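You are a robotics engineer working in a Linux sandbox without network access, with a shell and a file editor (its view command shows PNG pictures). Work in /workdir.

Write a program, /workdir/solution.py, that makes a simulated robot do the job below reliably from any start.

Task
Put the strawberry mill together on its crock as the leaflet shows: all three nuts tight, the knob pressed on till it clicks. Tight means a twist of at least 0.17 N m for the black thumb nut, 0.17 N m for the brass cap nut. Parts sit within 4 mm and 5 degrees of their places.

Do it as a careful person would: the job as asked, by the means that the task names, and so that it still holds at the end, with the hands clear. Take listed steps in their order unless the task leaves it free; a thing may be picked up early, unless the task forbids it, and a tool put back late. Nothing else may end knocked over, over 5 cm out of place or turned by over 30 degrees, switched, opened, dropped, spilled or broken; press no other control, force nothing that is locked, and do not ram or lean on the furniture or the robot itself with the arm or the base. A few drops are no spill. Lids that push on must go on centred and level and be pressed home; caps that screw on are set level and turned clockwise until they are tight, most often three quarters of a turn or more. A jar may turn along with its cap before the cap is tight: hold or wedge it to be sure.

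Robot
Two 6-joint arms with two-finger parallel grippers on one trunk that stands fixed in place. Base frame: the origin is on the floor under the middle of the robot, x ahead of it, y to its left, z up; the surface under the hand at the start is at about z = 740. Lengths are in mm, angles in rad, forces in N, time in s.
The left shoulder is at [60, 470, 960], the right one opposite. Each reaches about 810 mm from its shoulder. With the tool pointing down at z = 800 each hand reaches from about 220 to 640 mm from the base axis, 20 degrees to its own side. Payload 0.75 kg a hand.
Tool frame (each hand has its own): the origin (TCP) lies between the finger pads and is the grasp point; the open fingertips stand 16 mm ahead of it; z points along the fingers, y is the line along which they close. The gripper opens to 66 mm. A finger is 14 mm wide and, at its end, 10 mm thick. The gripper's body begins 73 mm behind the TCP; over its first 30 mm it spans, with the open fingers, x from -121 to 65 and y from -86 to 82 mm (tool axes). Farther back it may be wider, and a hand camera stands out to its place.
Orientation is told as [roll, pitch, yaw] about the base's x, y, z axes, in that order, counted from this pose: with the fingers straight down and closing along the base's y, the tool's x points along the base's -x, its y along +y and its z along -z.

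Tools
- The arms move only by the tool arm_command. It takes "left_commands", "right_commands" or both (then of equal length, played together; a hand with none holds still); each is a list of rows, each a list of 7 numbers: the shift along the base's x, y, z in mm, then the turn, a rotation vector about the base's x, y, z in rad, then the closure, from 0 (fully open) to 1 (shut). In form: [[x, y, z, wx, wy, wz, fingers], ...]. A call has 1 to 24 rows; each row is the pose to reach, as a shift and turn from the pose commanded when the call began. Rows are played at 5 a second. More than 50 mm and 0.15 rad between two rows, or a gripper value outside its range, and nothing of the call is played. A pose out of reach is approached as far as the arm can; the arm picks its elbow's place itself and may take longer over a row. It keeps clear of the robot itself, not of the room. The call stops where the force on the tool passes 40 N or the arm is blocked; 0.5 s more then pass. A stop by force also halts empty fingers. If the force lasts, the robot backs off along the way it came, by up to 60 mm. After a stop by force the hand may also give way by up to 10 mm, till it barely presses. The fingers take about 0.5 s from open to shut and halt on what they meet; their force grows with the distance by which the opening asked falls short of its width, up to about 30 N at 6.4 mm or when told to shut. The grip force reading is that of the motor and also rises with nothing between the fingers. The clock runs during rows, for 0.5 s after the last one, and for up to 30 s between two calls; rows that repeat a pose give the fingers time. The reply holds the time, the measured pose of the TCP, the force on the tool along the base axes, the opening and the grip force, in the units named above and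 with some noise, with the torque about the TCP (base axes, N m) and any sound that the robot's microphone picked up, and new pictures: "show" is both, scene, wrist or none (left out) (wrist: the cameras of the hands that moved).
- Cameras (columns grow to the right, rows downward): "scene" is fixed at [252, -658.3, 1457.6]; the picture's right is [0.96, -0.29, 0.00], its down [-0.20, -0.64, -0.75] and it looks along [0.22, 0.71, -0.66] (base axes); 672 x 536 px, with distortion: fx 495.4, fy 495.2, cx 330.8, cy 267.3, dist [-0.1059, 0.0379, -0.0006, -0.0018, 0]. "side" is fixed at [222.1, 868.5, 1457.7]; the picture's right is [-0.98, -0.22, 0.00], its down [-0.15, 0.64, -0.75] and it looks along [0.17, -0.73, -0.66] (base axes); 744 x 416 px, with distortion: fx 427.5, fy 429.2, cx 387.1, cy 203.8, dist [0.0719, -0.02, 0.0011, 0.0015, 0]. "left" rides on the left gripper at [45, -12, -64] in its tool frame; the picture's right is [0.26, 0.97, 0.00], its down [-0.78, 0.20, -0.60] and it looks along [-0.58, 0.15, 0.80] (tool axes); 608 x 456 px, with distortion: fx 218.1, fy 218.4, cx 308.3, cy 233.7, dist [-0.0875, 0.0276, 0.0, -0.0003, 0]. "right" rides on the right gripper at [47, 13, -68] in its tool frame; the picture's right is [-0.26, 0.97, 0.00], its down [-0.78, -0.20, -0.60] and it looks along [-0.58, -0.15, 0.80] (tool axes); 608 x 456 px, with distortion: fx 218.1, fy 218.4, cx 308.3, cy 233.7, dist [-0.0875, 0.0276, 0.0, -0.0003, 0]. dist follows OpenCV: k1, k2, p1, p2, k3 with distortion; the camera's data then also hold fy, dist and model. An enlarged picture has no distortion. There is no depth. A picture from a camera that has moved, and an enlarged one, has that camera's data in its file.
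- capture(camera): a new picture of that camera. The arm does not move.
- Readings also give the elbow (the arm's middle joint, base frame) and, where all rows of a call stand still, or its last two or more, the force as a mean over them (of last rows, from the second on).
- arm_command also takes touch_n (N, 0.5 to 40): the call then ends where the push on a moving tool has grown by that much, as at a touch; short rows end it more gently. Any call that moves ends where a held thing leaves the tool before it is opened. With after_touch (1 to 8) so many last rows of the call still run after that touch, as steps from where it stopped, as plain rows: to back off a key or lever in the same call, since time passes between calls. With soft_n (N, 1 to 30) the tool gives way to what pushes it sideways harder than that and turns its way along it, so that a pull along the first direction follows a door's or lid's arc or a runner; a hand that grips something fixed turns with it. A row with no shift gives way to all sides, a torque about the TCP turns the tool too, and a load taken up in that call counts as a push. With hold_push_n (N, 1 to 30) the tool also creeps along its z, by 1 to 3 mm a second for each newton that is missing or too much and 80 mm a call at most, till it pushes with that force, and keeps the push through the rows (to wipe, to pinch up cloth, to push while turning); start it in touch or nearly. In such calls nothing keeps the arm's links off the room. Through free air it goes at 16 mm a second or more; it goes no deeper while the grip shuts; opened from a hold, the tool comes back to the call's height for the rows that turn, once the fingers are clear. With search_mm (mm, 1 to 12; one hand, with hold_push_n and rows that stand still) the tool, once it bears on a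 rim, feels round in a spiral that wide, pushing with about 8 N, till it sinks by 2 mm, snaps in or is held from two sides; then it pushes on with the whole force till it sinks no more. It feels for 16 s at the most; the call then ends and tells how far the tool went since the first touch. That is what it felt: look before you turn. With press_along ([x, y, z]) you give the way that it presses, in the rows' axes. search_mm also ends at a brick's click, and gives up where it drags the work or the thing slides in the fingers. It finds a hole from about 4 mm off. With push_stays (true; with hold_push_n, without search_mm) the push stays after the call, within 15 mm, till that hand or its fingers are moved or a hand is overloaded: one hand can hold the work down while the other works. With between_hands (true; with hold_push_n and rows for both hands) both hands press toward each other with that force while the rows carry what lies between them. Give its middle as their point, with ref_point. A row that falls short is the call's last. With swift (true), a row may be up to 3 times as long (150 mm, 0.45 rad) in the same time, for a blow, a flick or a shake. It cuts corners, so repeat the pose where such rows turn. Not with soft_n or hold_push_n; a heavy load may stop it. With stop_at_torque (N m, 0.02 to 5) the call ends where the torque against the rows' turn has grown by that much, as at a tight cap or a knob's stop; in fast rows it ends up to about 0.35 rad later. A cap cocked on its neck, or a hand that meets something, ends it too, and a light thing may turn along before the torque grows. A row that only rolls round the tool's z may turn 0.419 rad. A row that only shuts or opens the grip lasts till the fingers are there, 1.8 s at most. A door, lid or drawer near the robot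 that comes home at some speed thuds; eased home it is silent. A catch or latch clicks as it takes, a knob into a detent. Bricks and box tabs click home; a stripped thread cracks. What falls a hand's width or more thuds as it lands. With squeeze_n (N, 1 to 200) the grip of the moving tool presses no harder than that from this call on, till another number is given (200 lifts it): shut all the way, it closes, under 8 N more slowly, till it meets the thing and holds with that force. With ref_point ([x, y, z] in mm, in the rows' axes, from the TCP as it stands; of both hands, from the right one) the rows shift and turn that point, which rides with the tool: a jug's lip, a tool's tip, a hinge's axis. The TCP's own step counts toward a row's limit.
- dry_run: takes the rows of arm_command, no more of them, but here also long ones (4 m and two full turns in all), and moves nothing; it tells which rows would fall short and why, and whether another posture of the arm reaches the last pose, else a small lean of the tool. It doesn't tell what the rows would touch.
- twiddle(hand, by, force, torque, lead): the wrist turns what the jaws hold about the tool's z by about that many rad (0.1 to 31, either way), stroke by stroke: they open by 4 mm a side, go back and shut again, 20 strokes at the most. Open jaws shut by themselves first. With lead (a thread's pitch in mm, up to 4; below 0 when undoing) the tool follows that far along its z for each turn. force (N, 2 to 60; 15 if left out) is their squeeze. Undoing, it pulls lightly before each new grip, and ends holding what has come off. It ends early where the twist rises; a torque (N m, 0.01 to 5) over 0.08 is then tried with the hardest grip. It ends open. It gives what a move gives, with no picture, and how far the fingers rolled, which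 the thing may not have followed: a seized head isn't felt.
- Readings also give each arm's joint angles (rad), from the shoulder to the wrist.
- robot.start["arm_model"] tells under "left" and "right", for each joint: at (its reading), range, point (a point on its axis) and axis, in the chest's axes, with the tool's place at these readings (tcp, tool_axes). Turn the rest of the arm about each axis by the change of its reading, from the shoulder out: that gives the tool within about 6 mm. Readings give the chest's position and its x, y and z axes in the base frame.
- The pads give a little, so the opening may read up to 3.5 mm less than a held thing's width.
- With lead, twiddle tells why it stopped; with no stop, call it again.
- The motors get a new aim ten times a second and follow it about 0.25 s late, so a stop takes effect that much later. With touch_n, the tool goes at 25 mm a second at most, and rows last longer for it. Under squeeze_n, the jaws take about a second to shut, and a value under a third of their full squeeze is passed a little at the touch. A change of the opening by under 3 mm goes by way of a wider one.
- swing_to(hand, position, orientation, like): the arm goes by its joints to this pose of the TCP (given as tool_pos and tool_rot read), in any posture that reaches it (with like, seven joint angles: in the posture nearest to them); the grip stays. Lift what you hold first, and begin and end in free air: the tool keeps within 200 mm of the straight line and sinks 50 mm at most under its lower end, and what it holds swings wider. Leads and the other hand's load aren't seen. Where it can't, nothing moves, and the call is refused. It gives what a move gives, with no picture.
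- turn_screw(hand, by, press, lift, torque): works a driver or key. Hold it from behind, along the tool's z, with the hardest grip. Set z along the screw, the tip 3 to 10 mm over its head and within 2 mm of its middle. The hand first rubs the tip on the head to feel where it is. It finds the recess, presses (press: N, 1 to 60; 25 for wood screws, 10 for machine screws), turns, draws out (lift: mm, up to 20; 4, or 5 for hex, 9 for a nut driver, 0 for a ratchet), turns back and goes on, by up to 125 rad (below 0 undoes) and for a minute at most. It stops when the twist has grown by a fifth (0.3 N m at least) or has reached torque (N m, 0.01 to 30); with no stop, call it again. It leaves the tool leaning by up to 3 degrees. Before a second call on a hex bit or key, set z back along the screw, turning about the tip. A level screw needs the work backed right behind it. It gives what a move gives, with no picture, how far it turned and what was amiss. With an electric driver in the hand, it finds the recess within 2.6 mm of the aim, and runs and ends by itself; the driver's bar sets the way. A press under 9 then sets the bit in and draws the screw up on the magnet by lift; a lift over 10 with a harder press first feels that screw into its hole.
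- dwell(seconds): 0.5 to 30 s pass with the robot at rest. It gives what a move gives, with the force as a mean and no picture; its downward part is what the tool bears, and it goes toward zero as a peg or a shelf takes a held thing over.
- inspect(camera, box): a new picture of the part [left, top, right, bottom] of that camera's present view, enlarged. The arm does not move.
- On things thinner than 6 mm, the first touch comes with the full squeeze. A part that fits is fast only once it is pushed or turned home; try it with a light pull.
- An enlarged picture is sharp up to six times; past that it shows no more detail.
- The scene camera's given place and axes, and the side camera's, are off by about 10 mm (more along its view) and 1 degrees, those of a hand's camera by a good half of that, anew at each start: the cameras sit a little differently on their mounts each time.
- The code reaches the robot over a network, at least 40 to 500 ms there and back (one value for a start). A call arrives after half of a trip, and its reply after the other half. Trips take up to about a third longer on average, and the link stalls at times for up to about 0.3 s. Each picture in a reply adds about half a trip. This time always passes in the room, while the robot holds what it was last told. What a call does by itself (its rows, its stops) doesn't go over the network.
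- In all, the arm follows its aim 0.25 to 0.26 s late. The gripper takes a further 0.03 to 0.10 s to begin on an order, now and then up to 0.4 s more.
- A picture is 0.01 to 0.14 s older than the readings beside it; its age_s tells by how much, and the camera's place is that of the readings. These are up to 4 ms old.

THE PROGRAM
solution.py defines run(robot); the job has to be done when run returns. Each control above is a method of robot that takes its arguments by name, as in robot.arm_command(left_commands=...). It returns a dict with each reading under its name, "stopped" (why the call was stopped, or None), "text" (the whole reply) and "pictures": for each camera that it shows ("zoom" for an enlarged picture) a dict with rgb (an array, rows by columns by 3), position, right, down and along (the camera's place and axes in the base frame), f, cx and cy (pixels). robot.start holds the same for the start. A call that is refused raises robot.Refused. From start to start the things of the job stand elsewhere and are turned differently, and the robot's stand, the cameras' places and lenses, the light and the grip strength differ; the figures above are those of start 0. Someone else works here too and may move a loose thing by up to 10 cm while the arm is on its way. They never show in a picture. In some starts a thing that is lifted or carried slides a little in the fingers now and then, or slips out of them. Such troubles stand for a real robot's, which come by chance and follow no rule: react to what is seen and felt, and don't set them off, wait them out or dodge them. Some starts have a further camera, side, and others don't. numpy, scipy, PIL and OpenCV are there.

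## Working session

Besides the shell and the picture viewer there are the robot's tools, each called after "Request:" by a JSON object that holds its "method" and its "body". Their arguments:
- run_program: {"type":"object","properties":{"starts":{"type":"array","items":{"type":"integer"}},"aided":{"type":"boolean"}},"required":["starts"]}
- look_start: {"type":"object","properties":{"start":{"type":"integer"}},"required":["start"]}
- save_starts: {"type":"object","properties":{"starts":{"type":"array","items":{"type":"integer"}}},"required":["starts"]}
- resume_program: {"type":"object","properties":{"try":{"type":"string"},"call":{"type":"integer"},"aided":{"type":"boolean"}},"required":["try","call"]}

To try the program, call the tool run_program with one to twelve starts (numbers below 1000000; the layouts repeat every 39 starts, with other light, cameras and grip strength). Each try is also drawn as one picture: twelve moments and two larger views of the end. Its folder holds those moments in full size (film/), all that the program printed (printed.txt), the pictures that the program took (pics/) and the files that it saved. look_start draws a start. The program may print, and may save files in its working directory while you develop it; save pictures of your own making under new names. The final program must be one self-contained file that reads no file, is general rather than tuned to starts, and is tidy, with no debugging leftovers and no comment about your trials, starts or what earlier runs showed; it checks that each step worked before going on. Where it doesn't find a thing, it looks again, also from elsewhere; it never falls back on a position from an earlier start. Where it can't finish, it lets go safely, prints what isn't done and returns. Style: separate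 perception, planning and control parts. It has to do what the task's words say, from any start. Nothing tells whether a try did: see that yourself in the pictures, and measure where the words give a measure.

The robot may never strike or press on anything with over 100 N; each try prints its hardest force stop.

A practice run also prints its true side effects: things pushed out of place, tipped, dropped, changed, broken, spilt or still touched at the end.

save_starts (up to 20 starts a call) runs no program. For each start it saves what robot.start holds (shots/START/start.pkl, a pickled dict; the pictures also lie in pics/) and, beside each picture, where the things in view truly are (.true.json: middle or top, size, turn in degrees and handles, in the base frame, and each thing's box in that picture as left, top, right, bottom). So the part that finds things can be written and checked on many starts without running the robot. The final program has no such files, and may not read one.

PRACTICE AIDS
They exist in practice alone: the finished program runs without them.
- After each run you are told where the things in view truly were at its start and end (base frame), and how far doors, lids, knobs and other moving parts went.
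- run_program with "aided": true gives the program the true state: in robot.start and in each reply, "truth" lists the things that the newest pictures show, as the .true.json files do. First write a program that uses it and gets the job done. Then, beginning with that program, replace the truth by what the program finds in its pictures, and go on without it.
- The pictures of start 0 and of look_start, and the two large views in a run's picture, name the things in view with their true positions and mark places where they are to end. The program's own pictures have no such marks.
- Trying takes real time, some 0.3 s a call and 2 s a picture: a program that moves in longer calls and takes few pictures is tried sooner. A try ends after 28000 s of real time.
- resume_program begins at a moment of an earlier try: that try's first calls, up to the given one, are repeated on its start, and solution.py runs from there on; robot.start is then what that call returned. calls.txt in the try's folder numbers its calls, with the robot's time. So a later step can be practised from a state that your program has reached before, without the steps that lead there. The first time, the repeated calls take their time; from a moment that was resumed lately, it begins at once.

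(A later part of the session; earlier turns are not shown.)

```bash
cd /workdir; wc -l src/*.py; cat src/00_head.py src/10_shape.py src/15_parts.py
```

```text
   121 src/00_head.py
   187 src/10_shape.py
   173 src/15_parts.py
   351 src/20_fit.py
   135 src/25_map.py
   123 src/30_kinematics.py
    91 src/32_calibrate.py
   460 src/40_plan.py
   259 src/50_arm.py
   238 src/60_skills.py
   173 src/70_scout.py
   282 src/80_fitting.py
   189 src/85_fastening.py
    90 src/90_job.py
  2872 total
"""Assemble the strawberry mill on its crock.

The file has five parts: geometry, the parts' shapes, perception, control and
planning, followed by the job itself.  Lengths are in mm, angles in rad.  A pose
is a 4 x 4 matrix; a part's frame has its origin in the middle of its underside
and z up.
"""
import collections
import contextlib
import copy
import functools
import itertools

import cv2
import numpy as np
from scipy import ndimage
from scipy.spatial import ConvexHull, cKDTree
from scipy.spatial.transform import Rotation

# =============================================================================
# Geometry
# =============================================================================

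DEG = np.pi / 180
UP = np.array([0.0, 0.0, 1.0])
FINGERS_DOWN = np.diag([-1.0, 1.0, -1.0])


def unit(v):
    v = np.asarray(v, float)
    return v / np.maximum(np.linalg.norm(v, axis=-1, keepdims=True), 1e-9)


def norm(v):
    return float(np.linalg.norm(v))


def wrap(angle, period=2 * np.pi):
    return (angle + period / 2) % period - period / 2


def turn(vector):
    """Rotation matrix of a rotation vector."""
    return cv2.Rodrigues(np.asarray(vector, float))[0]


def turn_of(matrix):
    """Rotation vector of a rotation matrix."""
    return Rotation.from_matrix(matrix[:3, :3]).as_rotvec()


def about_z(angle):
    return turn([0, 0, angle])


def turn_between(a, b):
    """The smallest rotation that takes direction a to direction b."""
    a, b = unit(a), unit(b)
    axis = np.cross(a, b)
    return turn(unit(axis) * np.arctan2(norm(axis), a @ b))


def pose(position=(0, 0, 0), rotation=None):
    result = np.eye(4)
    result[:3, 3] = position
    if rotation is not None:
        result[:3, :3] = rotation
    return result


def standing(x, y, z, yaw=0.0):
    return pose((x, y, z), about_z(yaw))


def inverse(frame):
    return pose(-frame[:3, :3].T @ frame[:3, 3], frame[:3, :3].T)


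def carry(frame, points):
    """Points given in a frame, expressed in that frame's parent."""
    return np.asarray(points, float) @ frame[:3, :3].T + frame[:3, 3]


def shifted(frame, by):
    return pose(frame[:3, 3] + by, frame[:3, :3])


def turned_about(frame, point, rotation):
    return pose(point + rotation @ (frame[:3, 3] - point), rotation @ frame[:3, :3])


def move_about(centre, vector):
    """The move made of a shift and a turn about centre."""
    rotation = turn(vector[3:])
    return pose(centre + vector[:3] - rotation @ centre, rotation)


def difference(frame, goal, centre):
    """The shift and the turn about centre that take a frame to its goal."""
    move = goal @ inverse(frame)
    return np.r_[carry(move, centre) - centre, turn_of(move)]


def yaw_of(frame):
    return float(np.arctan2(frame[1, 0], frame[0, 0]))


def tilt_of(frame):
    return float(np.arccos(np.clip(frame[2, 2], -1, 1)))


def heading(angle):
    return np.array([np.cos(angle), np.sin(angle), 0.0])


def bearing(vector):
    return float(np.arctan2(vector[1], vector[0]))


def skew(v):
    return np.array([[0, -v[2], v[1]], [v[2], 0, -v[0]], [-v[1], v[0], 0]])


# =============================================================================
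# The parts' shapes
# =============================================================================

# A cue tells how the colour changes from a face across its edge, as a direction
# in (brightness, red over blue, red over green).  Its negative suits a hole.
CUES = np.array([(0, 0, 0), (0, 1, 0), (0, 0, -1), (0, -1, 0), (1, 0, 0), (-1, 0, 0)], float)
PLAIN, COOL, RED, WARM, DARK, BRIGHT = range(6)
SKIN = 0.3


def cue_vectors(cues):
    cues = np.asarray(cues).astype(int)
    return CUES[np.abs(cues)] * np.sign(cues)[..., None]


class Shape:
    """A rigid body as the cameras see it: edges, round walls and solid matter.

    An edge sample is a row of point, tangent, weight and cue; outlines run anticlockwise.
    """

    def __init__(self, spacing, period=0.0):
        self.spacing = spacing
        self.period = period    # the turn after which it looks the same; 0 if it is round
        self.edges = np.zeros((0, 8))
        self.walls = []
        self.solids = []
        self._grid = self._surface = None
        self._clouds = {}

    @property
    def middle(self):
        return np.r_[np.mean([self.edges[:, 0].min(), self.edges[:, 0].max()]).round(), 0, self.edges[:, 2].mean()]

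    def _line(self, a, b, weight, cue, least=1):
        count = max(least, round(norm(b - a) / self.spacing))
        along = (np.arange(count)[:, None] + 0.5) / count
        return np.c_[a + along * (b - a), np.tile([*unit(b - a), weight, cue], (count, 1))]

    def ring(self, radius, z, cue=PLAIN, weight=1.0, at=(0, 0), skip=None):
        """A level circular edge; skip(x, y) marks stretches where there is none."""
        count = max(20, int(2 * np.pi * round(radius) / self.spacing))
        a = (np.arange(count) + 0.5) * 2 * np.pi / count
        x, y, one = at[0] + radius * np.cos(a), at[1] + radius * np.sin(a), np.ones(count)
        rows = np.c_[x, y, z * one, -np.sin(a), np.cos(a), 0 * one, weight * one, cue * one]
        self.edges = np.vstack([self.edges, rows if skip is None else rows[~skip(x, y)]])

    def path(self, corners, cue=PLAIN, weight=1.0):
        """Straight edges through the given corners."""
        corners = np.asarray(corners, float)
        self.edges = np.vstack([self.edges] + [self._line(a, b, weight, cue) for a, b in zip(corners, corners[1:])])

    def outline(self, corners, z, cue=PLAIN, weight=1.0, closed=True):
        self.path([(x, y, z) for x, y in list(corners) + list(corners[:closed])], cue, weight)

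    def wall(self, r0, z0, r1, z1, cue=PLAIN, weight=1.0, at=(0, 0)):
        """A round wall, whose outline depends on the viewpoint."""
        self.walls.append((np.array(at, float), r0, z0, r1, z1, weight, cue))

    def lathe(self, profile, at=(0, 0)):
        """Solid matter: a polygon of (radius, z) turned about an upright axis."""
        profile = np.array(profile, float)
        reach = profile[:, 0].max()
        low = (at[0] - reach, at[1] - reach, profile[:, 1].min())
        high = (at[0] + reach, at[1] + reach, profile[:, 1].max())
        mirrored = np.where(profile[:, :1] == 0, profile - (2, 0), profile)
        self.solids.append((low, high, lambda x, y, z: within(mirrored, np.hypot(x - at[0], y - at[1]), z)))

    def rod(self, radius, z0, z1, at=(0, 0)):
        self.lathe([(0, z0), (radius, z0), (radius, z1), (0, z1)], at)

    def prism(self, corners, z0, z1, holes=()):
        """Solid matter: a polygon raised from z0 to z1, less round holes (x, y, radius)."""
        corners = np.array(corners, float)

        def inside(x, y, z):
            solid = within(corners, x, y) & (z > z0 + SKIN) & (z < z1 - SKIN)
            for hx, hy, radius in holes:
                solid &= np.hypot(x - hx, y - hy) > radius + SKIN
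            return solid
        self.solids.append(((*corners.min(0), z0), (*corners.max(0), z1), inside))

    def hull(self, corners):
        """Solid matter: the convex hull of some corners."""
        corners = np.array(corners, float)
        faces = ConvexHull(corners).equations

        def inside(x, y, z):
            return np.all([a * x + b * y + c * z + d < -SKIN for a, b, c, d in faces], axis=0)
        self.solids.append((corners.min(0), corners.max(0), inside))

    def pin(self, radius, z0, z1, chamfer, weight=1.0, at=(0, 0)):
        """An upright round pin with a chamfered end."""
        self.wall(radius, z0, radius, z1 - chamfer, PLAIN, weight, at)
        self.ring(radius, z1 - chamfer, PLAIN, weight * 0.6, at)
        self.ring(radius - chamfer, z1, PLAIN, weight * 0.6, at)
        self.rod(radius, z0, z1 - chamfer / 2, at)

    def edges_from(self, eye):
        """All edge samples, with the outlines of round walls as seen from eye."""
        rows = [self.edges]
        for at, r0, z0, r1, z1, weight, cue in self.walls:
            away = eye[:2] - at
            cosine = (r0 + (r1 - r0) * (eye[2] - z0) / (z1 - z0)) / max(norm(away), 1e-6)
            for side in (1, -1) if abs(cosine) < 0.9 else ():
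                out = heading(bearing(away) + side * np.arccos(cosine))
                rows.append(self._line((*at, z0) + r0 * out, (*at, z1) + r1 * out, weight, cue * side, 3))
        return np.vstack(rows)

    def grid(self):
        """The solid matter as (lowest corner, cell size, boolean cells)."""
        if self._grid is None:
            low = np.min([s[0] for s in self.solids], axis=0) - 2
            high = np.max([s[1] for s in self.solids], axis=0) + 2
            cell = 0.5 if np.prod(high - low) < 6e5 else 1.0 if np.prod(high - low) < 5e6 else 4.0
            low, high = low - cell, high + cell
            axes = [np.arange(a, b, cell) + cell / 2 for a, b in zip(low, high)]
            cells = np.zeros([len(a) for a in axes], bool)
            for a, b, inside in self.solids:
                span = [slice(*np.searchsorted(axis, (u, v))) for axis, u, v in zip(axes, a, b)]
                cells[tuple(span)] |= inside(*np.meshgrid(*[x[s] for x, s in zip(axes, span)], indexing='ij'))
            self._grid = low, cell, cells
        return self._grid

    def surface(self):
        """A search tree of points that cover the surface."""
        if self._surface is None:
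            low, cell, cells = self.grid()
            index = np.argwhere(cells & ~ndimage.binary_erosion(cells))
            self._surface = cKDTree(low + cell * (index[np.unique(index // 2 @ (1e8, 1e4, 1), return_index=True)[1]] + 0.5))
        return self._surface

    def cloud(self, spacing):
        if spacing not in self._clouds:
            points = self.surface().data
            self._clouds[spacing] = points[np.unique(np.floor(points / spacing) @ (1e8, 1e4, 1), return_index=True)[1]]
        return self._clouds[spacing]

    def contains(self, points):
        low, cell, cells = self.grid()
        index = np.clip(((points - low) / cell).astype(int), 0, np.array(cells.shape) - 1)
        return cells[index[..., 0], index[..., 1], index[..., 2]]

    def hides(self, points, eye):
        """Which of the points this body hides from eye (all in its own frame)."""
        low, cell, cells = self.grid()
        high = low + cell * np.array(cells.shape)
        ray = unit(eye - points)
        ray[np.abs(ray) < 1e-6] = 1e-6
        a, b = (low - points) / ray, (high - points) / ray
        enter = np.maximum(np.minimum(a, b).max(1), 1.2)
        leave = np.minimum(np.maximum(a, b).min(1), np.linalg.norm(eye - points, axis=1))
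        crossing = np.flatnonzero(leave > enter)
        hidden = np.zeros(len(points), bool)
        if len(crossing):
            enter, leave = enter[crossing, None], leave[crossing, None]
            steps = enter + (leave - enter) * np.linspace(0, 1, int((leave - enter).max() / cell / 1.3) + 2)
            hidden[crossing] = self.contains(points[crossing, None] + steps[..., None] * ray[crossing, None]).any(1)
        return hidden


def within(polygon, x, y):
    """Which points lie inside a polygon by more than the skin's depth."""
    scale = 10
    low = polygon.min(0) - 1
    size = ((polygon.max(0) + 1 - low) * scale).astype(int)
    mask = np.zeros(size[::-1], np.uint8)
    cv2.fillPoly(mask, [np.round((polygon - low) * scale).astype(np.int32)], 1)
    deep = cv2.distanceTransform(mask, cv2.DIST_L2, 3) > SKIN * scale
    column = np.clip(((x - low[0]) * scale).astype(int), 0, size[0] - 1)
    row = np.clip(((y - low[1]) * scale).astype(int), 0, size[1] - 1)
    return deep[row, column]


def rectangle(x0, x1, y0, y1):
    return [(x0, y0), (x1, y0), (x1, y1), (x0, y1)]


def arc(radius, start, end, count, at=(0, 0)):
    return [(at[0] + radius * np.cos(a), at[1] + radius * np.sin(a)) for a in np.linspace(start, end, count)]


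def hexagon(across_flats, phase=0.0):
    return arc(across_flats / np.sqrt(3), phase, phase + 300 * DEG, 6)


def crock_shape():
    s = Shape(1.5, np.pi)
    s.ring(69, 105, COOL, skip=lambda x, y: abs(y) < 22)
    s.ring(62.8, 105, -BRIGHT)
    s.wall(69, 8, 69, 100, weight=0.5)
    s.lathe([(0, 0), (63, 0), (69, 6), (69, 105), (65.9, 106), (62.8, 105), (62.8, 6), (0, 6)])
    ridge = [(14.35, 106), (17.35, 110.6), (21.9, 110.5)]
    for k in (1, -1):
        s.path([(k * 101.9, -k * 19, 102.8), (k * 101.9, k * 19, 102.8)], COOL, 2)
        s.prism(rectangle(k * 64, k * 101.5, -20.6, 20.6), 94, 104.5)
        for j in (1, -1):
            for y, z in ridge:
                s.path([(k * 76.5, j * y, z), (k * 99.5, j * y, z)], weight=2)
            for x in (76, 99.9):
                s.path([(k * x, j * y, z) for y, z in ridge], weight=2)
            s.hull([(k * x, j * y, z) for x in (76, 99.9) for y, z in ridge + [(14.5, 104), (19, 104)]])
    return s


def hopper_shape():
    s = Shape(1.5, np.pi)
    s.ring(68, 49, COOL, skip=lambda x, y: abs(y) < 15)
    s.ring(57.7, 49, -COOL)
    s.ring(46.65, 2.9, COOL)
    s.ring(36.8, 2.9, -COOL)
    s.ring(68, 45.2, weight=0.3, skip=lambda x, y: abs(y) < 15)
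    s.lathe([(36.8, 0), (48.7, 0), (60.5, 45.2), (68, 45.2), (68, 49), (57.7, 49), (46.65, 2.9), (36.8, 2.9)])
    for k in (1, -1):
        s.outline([(k * 66.5, -k * 13.3), (k * 99.8, -k * 13.3), (k * 99.8, k * 13.3), (k * 66.5, k * 13.3)],
                  48.6, COOL, closed=False)
        s.prism(rectangle(k * 63, k * 99.8, -13.3, 13.3), 45.2, 48.6)
        s.pin(3, 48.6, 62.8, 0.9, at=(k * STUD_X, 0))
    return s


def sieve_shape():
    s = Shape(0.8)
    s.ring(44.8, 3, COOL)
    s.ring(44.8, 0, weight=0.3)
    s.rod(44.8, 0, 3)
    s.pin(6, 3, 21, 1.8)
    return s


def paddle_shape():
    s = Shape(0.7, np.pi)
    s.ring(10.3, 24)
    s.wall(10.3, 6, 10.3, 24, weight=0.5)
    s.rod(10.3, 0, 24)
    s.wall(6, 24, 6, 52)
    s.ring(6, 52, weight=0.5)
    s.rod(6, 0, 52)
    corners = hexagon(9.6, -30 * DEG)
    s.outline(corners, 60)
    s.prism(corners, 51, 60)
    for x, y in corners:
        s.path([(x, y, 52), (x, y, 60)])
    s.pin(2.85, 60, 67, 0.8)
    for start in (0, np.pi):
        rim = np.c_[arc(42, start, start + 120.5 * DEG, 13), np.linspace(3, 19, 13)]
        hub = rim * (0.25, 0.25, 1)
        s.path([hub[0], *rim, hub[-1]], DARK)
        for k in range(0, 12, 2):
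            patch = np.vstack([rim[k:k + 3], hub[k:k + 3]])
            s.hull(np.vstack([patch - (0, 0, 0.5), patch - (0, 0, 3)]))
    return s


def bar_shape():
    s = Shape(1.0, np.pi)
    holes = [(0, 0, 6.95), (STUD_X, 0, 3.95), (-STUD_X, 0, 3.95)]
    for z, weight in ((6, 1.0), (0, 0.6)):
        for k in (1, -1):
            s.outline([(-k * 100, -k * 12.9), (k * 100, -k * 12.9)], z, RED, 0.4 * weight, closed=False)
            s.outline([(k * 100, -k * 12.9), (k * 100, k * 12.9)], z, RED, 1.5 * weight, closed=False)
        for x, y, radius in holes:
            s.ring(radius, z, -RED, 1.5, at=(x, y))
    s.prism(rectangle(-100, 100, -13, 13), 0, 6, holes)
    return s


def nut_shape():
    s = Shape(0.5)
    s.ring(12.1, 14, COOL)
    s.ring(3.25, 14, DARK)
    s.wall(12.4, 4.4, 12.4, 13.5, DARK)
    s.ring(12.4, 4.4, DARK, 0.5)
    s.lathe([(0, 0), (8, 0), (8, 4.4), (12.4, 4.4), (12.4, 14), (0, 14)])
    return s


def drum_shape(radius, height, cue):
    """A plain upright cylinder with a chamfered top."""
    s = Shape(0.5)
    s.ring(radius - 1.2, height)
    s.ring(radius, height - 1.2, cue, 0.6)
    s.wall(radius, 0.5, radius, height - 1.2, cue)
    s.ring(radius, 0.5, cue, 0.5)
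    s.lathe([(0, 0), (radius, 0), (radius, height - 1.2), (radius - 1.2, height), (0, height)])
    return s


def crank_shape():
    """The origin lies in the hexagon hole, and x points to the pin."""
    s = Shape(0.6, 2 * np.pi)
    half = arc(8.1, 0, 88.6 * DEG, 5, (58.0, 1.1)) + arc(5.25, 88.6 * DEG, np.pi, 5, (-5.9, 5.6))
    corners = half + [(x, -y) for x, y in half[::-1]]
    s.outline(corners, 8, COOL)
    s.outline(corners, 0, weight=0.3)
    s.outline(hexagon(10.35, 30 * DEG), 8, -COOL)
    s.prism(corners, 0, 8, [(0, 0, 5.4)])
    s.pin(4.0, 8, 26, 1.7, at=(CRANK_ARM, 0))
    return s


def peg_shape(radius, height, chamfer):
    s = Shape(0.25)
    s.pin(radius, 0, height, chamfer)
    return s


def tray_shape(rests):
    """A tray, with x along its long side; rests holds the wooden pieces on it as (outline, height)."""
    s = Shape(3.0, 2 * np.pi)
    x, y = TRAY_HALF
    s.prism(rectangle(-x, x, -y, y), 0, TRAY_FLOOR)
    for k in (1, -1):
        s.prism(rectangle(k * (x - RIM), k * x, -y, y), 0, 17)
        s.prism(rectangle(-x, x, k * (y - RIM), k * y), 0, 17)
    for corners, height in rests:
        s.prism(corners, 0, height)
    return s


def leaflet_shape():
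    """The board that leans back; the origin is the middle of its foot."""
    s = Shape(3.0, 2 * np.pi)
    s.hull([(x, y, z) for x, z in ((0, 0), (195, 0), (195, 268), (0, 6)) for y in (-215, 215)])
    return s


def finger_shape(side):
    """One finger of the shut gripper, in the tool's frame; side is the sign of its y."""
    front, rear, outer = (8.35, 0, 16), (-1.55, 0, 16), (8.35, 1.6, 16)
    front_root, rear_root, outer_root = (18.3, 5.3, -35), (-22.4, 5.75, -45), (18.7, 23.9, -35)
    mirror = np.array([1, side, 1.0])
    s = Shape(0.8)
    s.path(np.array([front, rear]) * mirror, weight=3)
    for a, b, share in ((rear, rear_root, 0.7), (outer, outer_root, 0.6)):
        s.path(np.array([a, a + share * np.subtract(b, a)]) * mirror)
    s.hull(np.array([front, rear, outer, (-1.55, 1.6, 16), front_root, rear_root, outer_root, (-22.4, 26, -45),
                     (21, 7, -44), (21, 26, -44), (18, 7, -60), (18, 26, -60), (-22, 7, -60), (-22, 26, -60)]) * mirror)
    return s


STUD_X = 86.0
CRANK_ARM = 56.0
TRAY_HALF, TRAY_FLOOR, RIM = np.array([160.0, 120.0]), 4.0, 7.0
SHAPES = dict(crock=crock_shape(), hopper=hopper_shape(), sieve=sieve_shape(), paddle=paddle_shape(),
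              bar=bar_shape(), nut=nut_shape(), crank=crank_shape(),
              cap=drum_shape(11.5, 17, WARM), knob=drum_shape(11, 34, RED))
SHAPES.update({'left tray': tray_shape([(rectangle(-90, -80, -65, -55), 20)]),
               'right tray': tray_shape([(rectangle(x - 5, x + 5, 0, 100), 16) for x in (-50, 50)]
                                        + [(rectangle(x - 5, x + 5, -85, -35), 16) for x in (65, 95)]),
               'leaflet': leaflet_shape(), 'second nut': SHAPES['nut']})
SHAPES.update({'stud': peg_shape(3, 8.2, 0.9), 'thread': peg_shape(2.85, 7.4, 0.8), 'sieve pin': peg_shape(6, 18, 1.8)})
FINGERS = {side: finger_shape(side) for side in (1, -1)}


def fingers_at(tool, gap):
    return [Body(shape, tool @ pose((0, side * gap / 2, 0))) for side, shape in FINGERS.items()]
```

```bash
cd /workdir; cat src/40_plan.py
```

```text
# =============================================================================
# Planning
# =============================================================================

TIP = 16.0              # how far the fingertips stand ahead of the TCP
FULL_GAP = 66.0
SET_DOWN_RISE = 25.0
HOVER = 45.0            # how far from a grasp the hand stops to look
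CROCK_RADIUS = 69.0
UPRIGHT_REACH = 552.0   # how far from its shoulder an upright hand can work on the mill
UPRIGHT = ('nut', 'second nut', 'cap', 'knob')      # the parts that only an upright hand can put on
ANY_LEAN = np.pi


class World:
    """Where everything stands."""

    def __init__(self):
        self.things = {}    # name -> Body; a held part is not among them
        self.table = None   # the edges of the table top, as line equations

    def put(self, name, frame):
        self.things[name] = Body(SHAPES[name], frame)

    def frame(self, name):
        return self.things[name].frame

    def others(self, *names):
        return [body for name, body in self.things.items() if name not in names]

    def beyond_trays(self, points):
        """For each tray, how far some points lie outside its edge as seen from above."""
        return [np.max(np.abs(carry(inverse(body.frame), points)[..., :2]) - TRAY_HALF, axis=-1)
                for name, body in self.things.items() if 'tray' in name]

    def support(self, point):
        """The height of the table or the tray under a point."""
        return TABLE + TRAY_FLOOR * any(beyond < 0 for beyond in self.beyond_trays(point))

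    def room_to_rims(self, cloud):
        """How far the low points of a cloud keep from the trays' rims."""
        low = cloud[cloud[:, 2] < TABLE + 20, :3]
        return np.min(np.abs(np.add(self.beyond_trays(low), RIM / 2)), initial=99) - RIM / 2

    def floor_plan(self, *without):
        """What stands up from the table or a tray, seen from above, as a search tree."""
        points = np.vstack([carry(b.frame, b.shape.cloud(5.0)) for b in self.others(*without)])
        return cKDTree(points[points[:, 2] > TABLE + TRAY_FLOOR + 4, :2])

    def move(self, names, move):
        for name in names:
            self.things[name] = self.things[name].moved(move)

    def clearance(self, cloud, without=(), most=20.0):
        """The least room left around some points, each with a radius."""
        points, radii = cloud[:, :3], cloud[:, 3]
        low, high, least = points.min(0), points.max(0), min(most, np.min(points[:, 2] - radii) - TABLE)
        for body in self.others(*without):
            tree = body.shape.surface()
            centre = carry(body.frame, (tree.mins + tree.maxes) / 2)
            if norm(centre - np.clip(centre, low, high)) < norm(tree.maxes - tree.mins) / 2 + most + radii.max():
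                least = min(least, np.min(body.distances(points, most + radii.max()) - radii))
        return least


def box_cloud(low, high, spacing):
    axes = [np.linspace(a, b, int((b - a) / spacing) + 2) for a, b in zip(low, high)]
    points = np.stack(np.meshgrid(*axes), -1).reshape(-1, 3)
    return points[np.any((points == low) | (points == high), axis=1)]


def with_radius(points, radius):
    return np.c_[points, np.broadcast_to(radius, len(points))]


def finger_cloud(shape):
    fine, coarse = shape.cloud(2.5), shape.cloud(6.0)
    return np.vstack([with_radius(fine[fine[:, 2] > -8], 0.4), with_radius(coarse[coarse[:, 2] <= -8], 2.0)])


FINGER_CLOUDS = {side: finger_cloud(shape) for side, shape in FINGERS.items()}
PALM_CLOUD = with_radius(np.vstack([box_cloud((-26, -86, -105), (26, 86, -73), 10),
                                    box_cloud((-121, -25, -115), (-26, 25, -73), 10),
                                    box_cloud((26, -32, -105), (65, 32, -66), 10),
                                    box_cloud((-32, -32, -230), (32, 32, -105), 16)]), 5.0)


def placed(frame, cloud):
    return np.c_[carry(frame, cloud[:, :3]), cloud[:, 3]]


def hand_cloud(gap):
    return np.vstack([PALM_CLOUD] + [cloud + (0, side * gap / 2, 0, 0) for side, cloud in FINGER_CLOUDS.items()])


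def sweep_cloud(opening, width):
    """The open hand, and the room that its fingertips pass through as they shut on a part."""
    return np.vstack([hand_cloud(opening)] + [cloud[cloud[:, 2] > 6] + (0, side * gap / 2, 0, 0)
                                              for gap in np.arange(width + 5, opening - 2, 8)
                                              for side, cloud in FINGER_CLOUDS.items()])


def forearm_cloud(arm, joints):
    elbow, _, wrist = arm.chain.forward(joints)[2][2:5]
    return with_radius(wrist + np.outer(np.arange(0, 200, 25), unit(elbow - wrist)), 38.0)


def part_cloud(name):
    shape = SHAPES[name]
    return with_radius(shape.cloud(max(3.0, 5 * shape.spacing)), 0.0)


def pointing(yaw, lean, sway=0.0):
    """The tool's axes when it leans out along a compass direction, its camera on the inner side."""
    return about_z(yaw) @ turn([sway, -lean, 0]) @ FINGERS_DOWN


class Grasp:
    """A way to hold a part: the tool's pose in the part's frame, and the part's width there."""

    def __init__(self, centre, yaw, lean, width, bite, cost=0.0, pad=2.5):
        axes = pointing(yaw, lean)
        lift = bite * (np.cos(lean) - 1) + 5 * abs(np.sin(lean))
        self.tool = pose(np.array(centre) + max(lift, 0) * UP - axes @ (pad, 0, TIP - bite), axes)
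        self.width, self.lean, self.cost = width, lean, cost + 2.0 * lean ** 2


def grasps_of(name):
    """The ways to hold a part that stands as it does in the mill."""
    around, both = np.arange(24) * 15 * DEG, (0, np.pi)
    leans = np.array([0, 12, 24, 35, 43, 50]) * DEG
    either = np.array([0, 12, 24, 35, 45, -12, -24]) * DEG
    if name == 'crock':
        return [Grasp((k * 91, 0, 102), yaw, lean, 43.8, 9) for k in (1, -1) for yaw in both for lean in either]
    if name == 'hopper':
        return [Grasp((k * STUD_X, 0, 54.4), yaw + np.pi / 2, lean, 5.8, 5)
                for k in (1, -1) for yaw in both for lean in either]
    if name == 'bar':
        return [Grasp((0, 0, 3), yaw, lean, 26, bite, 0.1 / bite) for yaw in both for lean in either for bite in (6, 2)]
    if name == 'crank':
        return ([Grasp((26, 0, 4.5), yaw, lean, 20.2, 3) for yaw in both for lean in either]
                + [Grasp((CRANK_ARM, 0, 17), yaw, lean, 8, 6, 2.5, 0) for yaw in around for lean in leans])
    height, width, bite = dict(sieve=(12, 11, 7), paddle=(42, 12, 10), nut=(9.5, 25, 4), cap=(11, 23, 5),
                               knob=(22, 22, 10))[name.split()[-1]]
    return [Grasp((0, 0, height), yaw, lean, width, bite, pad=2.5 * np.sin(lean)) for yaw in around for lean in leans]


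CRANK_HOLD = Grasp((53, 0, 5.8), np.pi, 80 * DEG, 18.6, 6)


def strain(arm, joints):
    """How awkward a posture is."""
    wrist = carry(arm.chain.forward(joints)[0], (0, 0, -WRIST_TO_TCP))
    return (max(0.0, norm(wrist - arm.shoulder) - 540) ** 2 / 4000 + 0.5 * joints[3] ** 2
            + 0.05 * joints[5] ** 2 + 3 * max(0.0, 0.7 - abs(joints[4])) ** 2 + 12 * max(0.0, joints[1] - 1.1))


class Station:
    """A pose at which an arm can open or shut its fingers on a part."""

    def __init__(self, arm, tool, above, opening, cost):
        self.arm, self.tool, self.above, self.opening, self.cost = arm, tool, above, opening, cost


class Transfer:
    """A part's way in one hand from where it is to a goal."""

    def __init__(self, name, grasp, pick, place, goal):
        self.name, self.grasp, self.pick, self.place, self.goal = name, grasp, pick, place, goal
        self.arm, self.cost = pick.arm, grasp.cost + pick.cost + place.cost


def within_reach(arm, tool):
    return norm(tool[:3, 3] - WRIST_TO_TCP * tool[:3, 2] - arm.shoulder) < ARM_STRETCH + 10


class Planner:
    """Chooses grasps, places and ways through the room."""

    def __init__(self, world, arms):
        self.world, self.arms = world, arms
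        self.shunned = []   # the parts' names and the stations at which picking them went wrong

    def station(self, arm, name, frame, grasp, rise=None, without=()):
        """Check a grasp on a part at frame.  The hand comes along its fingers, or straight down from rise."""
        tool = frame @ grasp.tool
        above = tool @ pose((0, 0, -HOVER)) if rise is None else shifted(tool, rise * UP)
        postures = []
        for stop in (tool, above, shifted(tool, 25 * UP)):
            postures.append(arm.calibration.joints_for(stop))
            if postures[-1] is None:
                return None
        if self.world.clearance(forearm_cloud(arm, postures[0]), [name]) < 5:
            return None
        best, part = None, Body(SHAPES[name], frame)
        for extra in (22, 14, 8, 5):
            opening = min(grasp.width + extra, FULL_GAP)
            hand, cloud = placed(tool, hand_cloud(opening)), placed(tool, sweep_cloud(opening, grasp.width))
            if (np.min(part.distances(hand[:, :3], 12) - hand[:, 3]) < 0.3
                    or self.world.clearance(cloud, [name, *without], 5) < 0.3
                    or self.world.clearance(placed(above, hand_cloud(opening)), [name, *without], 5) < 4):
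                continue
            beside = self.world.clearance(cloud + (0, 0, 4, 0), [name, *without], 5)
            crowding = 0.3 * max(0.0, 4.5 - beside) ** 2 + 0.025 * max(0.0, 11 - self.world.room_to_rims(cloud)) ** 2
            if best is None or crowding + (4 / extra) ** 2 < best.cost:
                best = Station(arm, tool, above, opening, crowding + (4 / extra) ** 2)
            if crowding < 0.05:
                break
        if best is not None:
            best.cost += max(strain(arm, joints) for joints in postures)
            best.cost += sum(n == name and s.arm is arm and norm(turn_of(inverse(s.tool) @ tool)) < 20 * DEG
                             and norm(s.tool[:3, 3] - tool[:3, 3]) < 30 for n, s in self.shunned)
        return best

    def transfer(self, name, start, goals, rise, lean=ANY_LEAN, limit=np.inf, arms=None):
        """The best way to bring a part from start to one of the goals in one go, or None."""
        best = None
        if any(self.world.clearance(placed(shifted(start, up * UP), part_cloud(name)), [name], 3) < 2 for up in (40, 70, 100)):
            return None
        for arm in arms or self.arms:
            places = {}
            for grasp in sorted((g for g in grasps_of(name) if abs(g.lean) <= lean), key=lambda g: g.cost):
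                if grasp.cost > limit:
                    break
                if not any(within_reach(arm, goal @ grasp.tool) for goal in goals):
                    continue
                pick = self.station(arm, name, start, grasp)
                for goal in goals if pick and grasp.cost + pick.cost < limit else ():
                    key = np.round(goal @ grasp.tool + 1e-4, 2).tobytes()
                    if key not in places:
                        places[key] = self.station(arm, name, goal, grasp, rise)
                    if places[key] and grasp.cost + pick.cost + places[key].cost < limit:
                        best = Transfer(name, grasp, pick, places[key], goal)
                        limit = best.cost - 0.02
        return best

    def nearest(self, point):
        return min(self.arms, key=lambda arm: norm(point - arm.shoulder))

    def spots(self, name, arms, avoid):
        """Free places for a part, each in all its turns; first those that suit the arms and are far from some points."""
        world, footprint = self.world, part_cloud(name)[::7, :3]
        plan, avoid = world.floor_plan(name), cKDTree(np.array(avoid)[:, :2])
        grid = np.stack(np.meshgrid(np.arange(200, 700, 10), np.arange(-600, 600, 10), TABLE), -1).reshape(-1, 3)
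        grid = grid[(inside(world.table, grid) > 35) & (plan.query(grid[:, :2])[0] > 28)]
        away = avoid.query(grid[:, :2])[0] - np.linalg.norm(footprint[:, :2], axis=1).max()
        cost = 1.5 * np.maximum(160 - away, 0) + np.maximum(50 - plan.query(grid[:, :2])[0], 0)
        for arm, weight in arms:
            distance = np.linalg.norm((grid - arm.shoulder)[:, :2], axis=1)
            cost = cost + weight * np.maximum(distance - 530, 0) + np.maximum(300 - distance, 0) + 0.02 * distance
        found = []
        for point in grid[away > 90][np.argsort(cost[away > 90])]:
            if all(norm(point - other) > 35 for other in found):
                frames = [standing(*point[:2], world.support(point), yaw) for yaw in np.arange(12) * 30 * DEG]
                frames = [f for f in frames if plan.query(carry(f, footprint)[:, :2])[0].min() > 15
                          and inside(world.table, carry(f, footprint)).min() > 15]
                if frames:
                    found.append(point)
                    yield frames

    def relay(self, name, goals, rise, lean, limit=np.inf):
        """The first leg of the best way to bring a part to a goal by way of a free spot, or None.

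        The first leg is the less delicate one, so its cost counts half.
        """
        start, best = self.world.frame(name), None
        giver, taker = self.nearest(start[:3, 3]), self.nearest(goals[0][:3, 3])
        spots = self.spots(name, [(giver, 1), (taker, 1 if lean == ANY_LEAN else 3)], [self.world.frame('crock')[:3, 3]])
        spots = (frames for frames in spots if norm(frames[0][:3, 3] - start[:3, 3]) > 30)
        for count, frames in enumerate(itertools.islice(spots, 10)):
            for choice in [[frame] for frame in frames] if name in ('bar', 'crank') else [frames]:
                second = self.transfer(name, choice[0], goals, rise, lean, limit, [taker])
                first = second and self.transfer(name, start, choice, SET_DOWN_RISE, limit=2 * (limit - second.cost))
                if first:
                    best, limit = first, first.cost / 2 + second.cost - 0.1
            if best and (count > 1 or limit < 1.5):
                break
        return best

    def next_leg(self, name, goals, rise, lean):
        """The transfer that takes a part to one of the goals, or else to a spot from where that is easier."""
        start = self.world.frame(name)
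        direct = self.transfer(name, start, goals, rise, lean, 8.0)
        if direct and direct.cost < 2.4:
            return direct
        return (self.relay(name, goals, rise, lean, direct.cost - 0.4 if direct else np.inf) or direct
                or lean and self.transfer(name, start, goals, rise) or self.relay(name, goals, rise, ANY_LEAN))

    def aside(self, name, taker, avoid):
        """The best way to move a part away from some points, to where an arm can take it later; or None."""
        start, best = self.world.frame(name), None
        spots = self.spots(name, [(self.nearest(start[:3, 3]), 1), (taker, 2)], avoid)
        for frames in itertools.islice(spots, 10):
            best = self.transfer(name, start, frames, SET_DOWN_RISE, limit=best.cost - 1 if best else np.inf) or best
            if best and best.cost < 2.4:
                break
        return best

    def resting_place(self, arm, avoid):
        """Where an arm can put down what it holds, and how far it may open there; at worst straight below."""
        grasp = copy.copy(grasps_of(arm.held)[0])
        grasp.tool, grasp.width = inverse(arm.grip), arm.gap + 1
        for frames in itertools.islice(self.spots(arm.held, [(arm, 3)], avoid), 30):
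            places = [(frame, self.station(arm, arm.held, frame, grasp, SET_DOWN_RISE)) for frame in frames]
            if any(station for _, station in places):
                frame, station = min((place for place in places if place[1]), key=lambda place: place[1].cost)
                return frame, station.opening
        return shifted(arm.load, -35 * UP), arm.gap + 10

    def awkwardness(self, places, yaws, steps):
        """How ill a crock at these places and turns suits the screwing that is still to be done."""
        shoulders = np.array([arm.shoulder[:2] for arm in self.arms])

        def reach(points):
            distance = np.linalg.norm(points[..., None, :] - shoulders, axis=-1).min(-1)
            return (np.maximum(distance - 490, 0) / 50) ** 2 + 0.5 * np.maximum(distance - UPRIGHT_REACH, 0)

        cost = reach(places) + 0 * yaws
        for name, side in (('nut', 1), ('second nut', -1)):
            if name in steps:
                stud = reach(places + side * STUD_X * np.stack([np.cos(yaws), np.sin(yaws)], -1))
                cost = cost + (stud if name == steps[0] else np.minimum(stud, 4))
        if 'cap' in steps:
            holder = shoulders[np.linalg.norm(places[..., None, :] - shoulders, axis=-1).argmax(-1)] - places
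            off_bar = np.abs(wrap(np.arctan2(holder[..., 1], holder[..., 0]) - yaws, np.pi))
            cost = cost + (np.maximum(50 * DEG - off_bar, 0) / (20 * DEG)) ** 2
            cost = cost + (np.maximum(np.abs(np.linalg.norm(holder, axis=-1) - 690) - 80, 0) / 40) ** 2
        return cost

    def workplace(self, steps, mill, clear_of=None):
        """The best pose to drag the crock to, with the parts in its way; None if it stands well enough.

        With clear_of, what counts most is that a hand can get at that part.
        """
        world, start = self.world, self.world.frame('crock')
        here, yaws = start[:2, 3], yaw_of(start) + np.arange(-9, 9) * 10 * DEG
        small = [name for name in world.things if name.split()[-1] in LOOKS and name not in mill + ['hopper', 'bar']]
        grid = np.stack(np.meshgrid(np.arange(250, 620, 8.0), np.arange(-300, 300, 8.0)), -1).reshape(-1, 2)
        grid = np.vstack([here, grid[inside(world.table, grid) > 78]])
        ways = here + (grid - here)[:, None] * np.linspace(0, 1, 12)[:, None]
        room = world.floor_plan(*mill, *small).query(ways)[0]
        free = room.min(1) >= min(CROCK_RADIUS + 6, room[0, 0] - 1)
        cost = 0.002 * np.linalg.norm(grid - here, axis=1) + (np.maximum(95 - room[:, -1], 0) / 25) ** 2
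        blocking = {}
        for name in small:
            gaps = cKDTree(placed(world.frame(name), part_cloud(name))[:, :2]).query(ways)[0]
            blocking[name] = (gaps.min(1) < min(CROCK_RADIUS + 15, gaps[0, 0] - 1)) | (gaps[:, -1] < min(125, gaps[0, 0] - 1))
            cost += blocking[name] * (0.8 + 2 * (gaps[0, 0] < 110))
            cost += 0.3 * (grid[:, 1] * world.frame(name)[1, 3] < 0) * (name in UPRIGHT)
        awkwardness = self.awkwardness(grid[:, None], yaws, steps)
        if clear_of:
            part = world.frame(clear_of)[:3, 3]
            approach = np.linspace(part, part + 130 * unit(self.nearest(part).shoulder - part), 8)[:, :2]
            cost += (np.maximum(210 - cKDTree(approach).query(grid)[0], 0) / 25) ** 2 + 50 * blocking.get(clear_of, 0)
            awkwardness = np.minimum(awkwardness, 6)
        cost = cost[:, None] + awkwardness + 0.3 * np.abs(yaws - yaw_of(start))
        k, j = np.unravel_index(np.argmin(np.where(free[:, None], cost, np.inf)), cost.shape)
        log('workplace', grid[k], yaws[j] / DEG, cost[k, j], 'now', cost[0, 9], self.awkwardness(grid[k], yaws[j], steps))  #dev
        if cost[0, 9] < cost[k, j] + 1:
            return None
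        return standing(*grid[k], start[2, 3], yaws[j]), [name for name in small if blocking[name][k]]

    def drag(self, goal, mill):
        """The hold that takes the crock farthest on its way to a pose, or None."""
        start = self.world.frame('crock')
        way, best = difference(start, goal, start[:3, 3]), None
        for arm, grasp in itertools.product(self.arms, grasps_of('crock')):
            pick = self.station(arm, 'crock', start, grasp, without=mill)
            for share in (1, 0.8, 0.6, 0.4) if pick else ():
                end = move_about(start[:3, 3], share * way) @ start
                place = self.station(arm, 'crock', end, grasp, without=mill)
                if place and arm.line(end @ grasp.tool, start @ grasp.tool):
                    plan = Transfer('crock', grasp, pick, place, end)
                    plan.cost += 8 * (1 - share) - unit(grasp.tool[:2, 3] @ start[:2, :2].T) @ way[:2] / 200
                    best = plan if best is None or plan.cost < best.cost else best
                    break
        return best

    def crank_turn(self, arm, axis_frame):
        """The turn of the crank at which an arm can best hold it from the side."""
        shaft, bar = axis_frame[:3, 3], yaw_of(self.world.frame('bar'))
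        towards = bearing(arm.shoulder - shaft)

        def cost(yaw):
            stops = [standing(*shaft, yaw) @ CRANK_HOLD.tool @ pose((0, 0, -back)) for back in (0, 100)]
            return (abs(wrap(yaw - towards)) + 4 * max(0.0, 55 * DEG - abs(wrap(yaw - bar, np.pi)))
                    + 10 * any(arm.calibration.joints_for(tool) is None for tool in stops))
        return min(towards + spaced(45 * DEG, 5 * DEG), key=cost)

    def route(self, arm, goal):
        """Joint waypoints to a tool pose: up, across and down, no higher than need be.  None if there are none."""
        cloud = hand_cloud(arm.gap)
        if arm.held:
            cloud = np.vstack([cloud, placed(arm.grip, part_cloud(arm.held))])

        def room(joints):
            return self.world.clearance(np.vstack([placed(arm.calibration.tool(joints), cloud), forearm_cloud(arm, joints)]), most=16)

        def passable(a, b, given, margin, growth):
            """Whether a leg keeps a margin; less will do near its ends, where only so much room is given."""
            span = difference(arm.calibration.tool(a), arm.calibration.tool(b), arm.calibration.tool(a)[:3, 3])
            length = norm(span[:3]) + 150 * np.abs(a - b).max()
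            shares = np.linspace(0, 1, int(length / 18) + 2)
            for share in shares[np.argsort(np.abs(shares - 0.5))]:
                allowed = min(margin, given[0] + growth * share * length, given[1] + growth * (1 - share) * length)
                if room(a + share * (b - a)) < allowed - 1:
                    return False
            return True

        @functools.cache
        def raised(which, height, margin):
            """Joints over the start or the end; at full stretch the hand comes inward or leans out as it rises."""
            tool = arm.calibration.tool(ends[which])
            out = unit((tool[:3, 3] - arm.shoulder) * (1, 1, 0))
            for inward, lean in ((0, 0), (20, 0), (40, 0), (0, 0.15), (70, 0), (0, 0.3)):
                joints = arm.calibration.joints_for(pose(tool[:3, 3] + height * UP - inward * out,
                                                         turn(lean * np.cross(out, UP)) @ tool[:3, :3]))
                if joints is not None and passable(ends[which], joints, (rooms[which], margin), margin, 0):
                    return joints
            return None

        ends = arm.joints, arm.calibration.joints_for(goal)
        if ends[1] is None:
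            return None
        rooms = [room(joints) for joints in ends]
        heights = sorted(itertools.product((0, 25, 60, 100, 150, 200), repeat=2), key=sum)
        for (across, rising), (up, down) in itertools.product(((14, 14), (9, 2)), heights):
            first, last = raised(0, up, rising) if up else ends[0], raised(1, down, rising) if down else ends[1]
            if (first is not None and last is not None
                    and passable(first, last, (across if up else rooms[0], across if down else rooms[1]), across, 0.2)):
                return [first] * bool(up) + [last] * bool(down) + [ends[1]]
        return None

    def viewpoint(self, arm, point, distance=170.0, lean=10 * DEG, sway=0.0, roll=0.0):
        """A free tool pose from which the camera sees a point beyond the fingertips, or None."""
        for back, extra in itertools.product((0, 40, 80), np.arange(0, 60, 5) * DEG):
            axes = pointing(bearing(point - arm.shoulder), lean + extra, sway) @ about_z(-roll)
            tool = pose(point - axes @ (-10, arm.calibration.mount[1, 3], distance + back), axes)
            if arm.calibration.joints_for(tool) is not None and self.world.clearance(placed(tool, hand_cloud(FULL_GAP))) > 15:
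                return tool
        return None

    def vantage(self, arm, bodies, blockers):
        """A tool pose nearby from which the held part leaves the camera a good view of some bodies."""
        cloud = np.vstack([hand_cloud(arm.gap), placed(arm.grip, part_cloud(arm.held))])
        room, best = min(self.world.clearance(placed(arm.tool, cloud)), 10), (np.inf, arm.tool)
        for aside, count, up in ((0, 1, 0), (35, 8, 10), (65, 8, 30)):
            for way in np.arange(count) * 2 * np.pi / count:
                tool = shifted(arm.tool, aside * heading(way) + up * UP)
                if aside and (not arm.line(tool) or self.world.clearance(placed(tool, cloud)) < room):
                    continue
                held = [Body(SHAPES[arm.held], shifted(tool @ arm.grip, 4 * heading(k * np.pi / 2))) for k in range(4)]
                blur = vagueness(arm.lens_at(tool), bodies, fingers_at(tool, arm.gap) + held + blockers)
                best = min(best, (blur + aside / 300, tool), key=lambda found: found[0])
            if best[0] < 0.9:
                break
        log('vantage', best[0], (best[1] - arm.tool)[:3, 3].round())  #dev
        return best[1]
```

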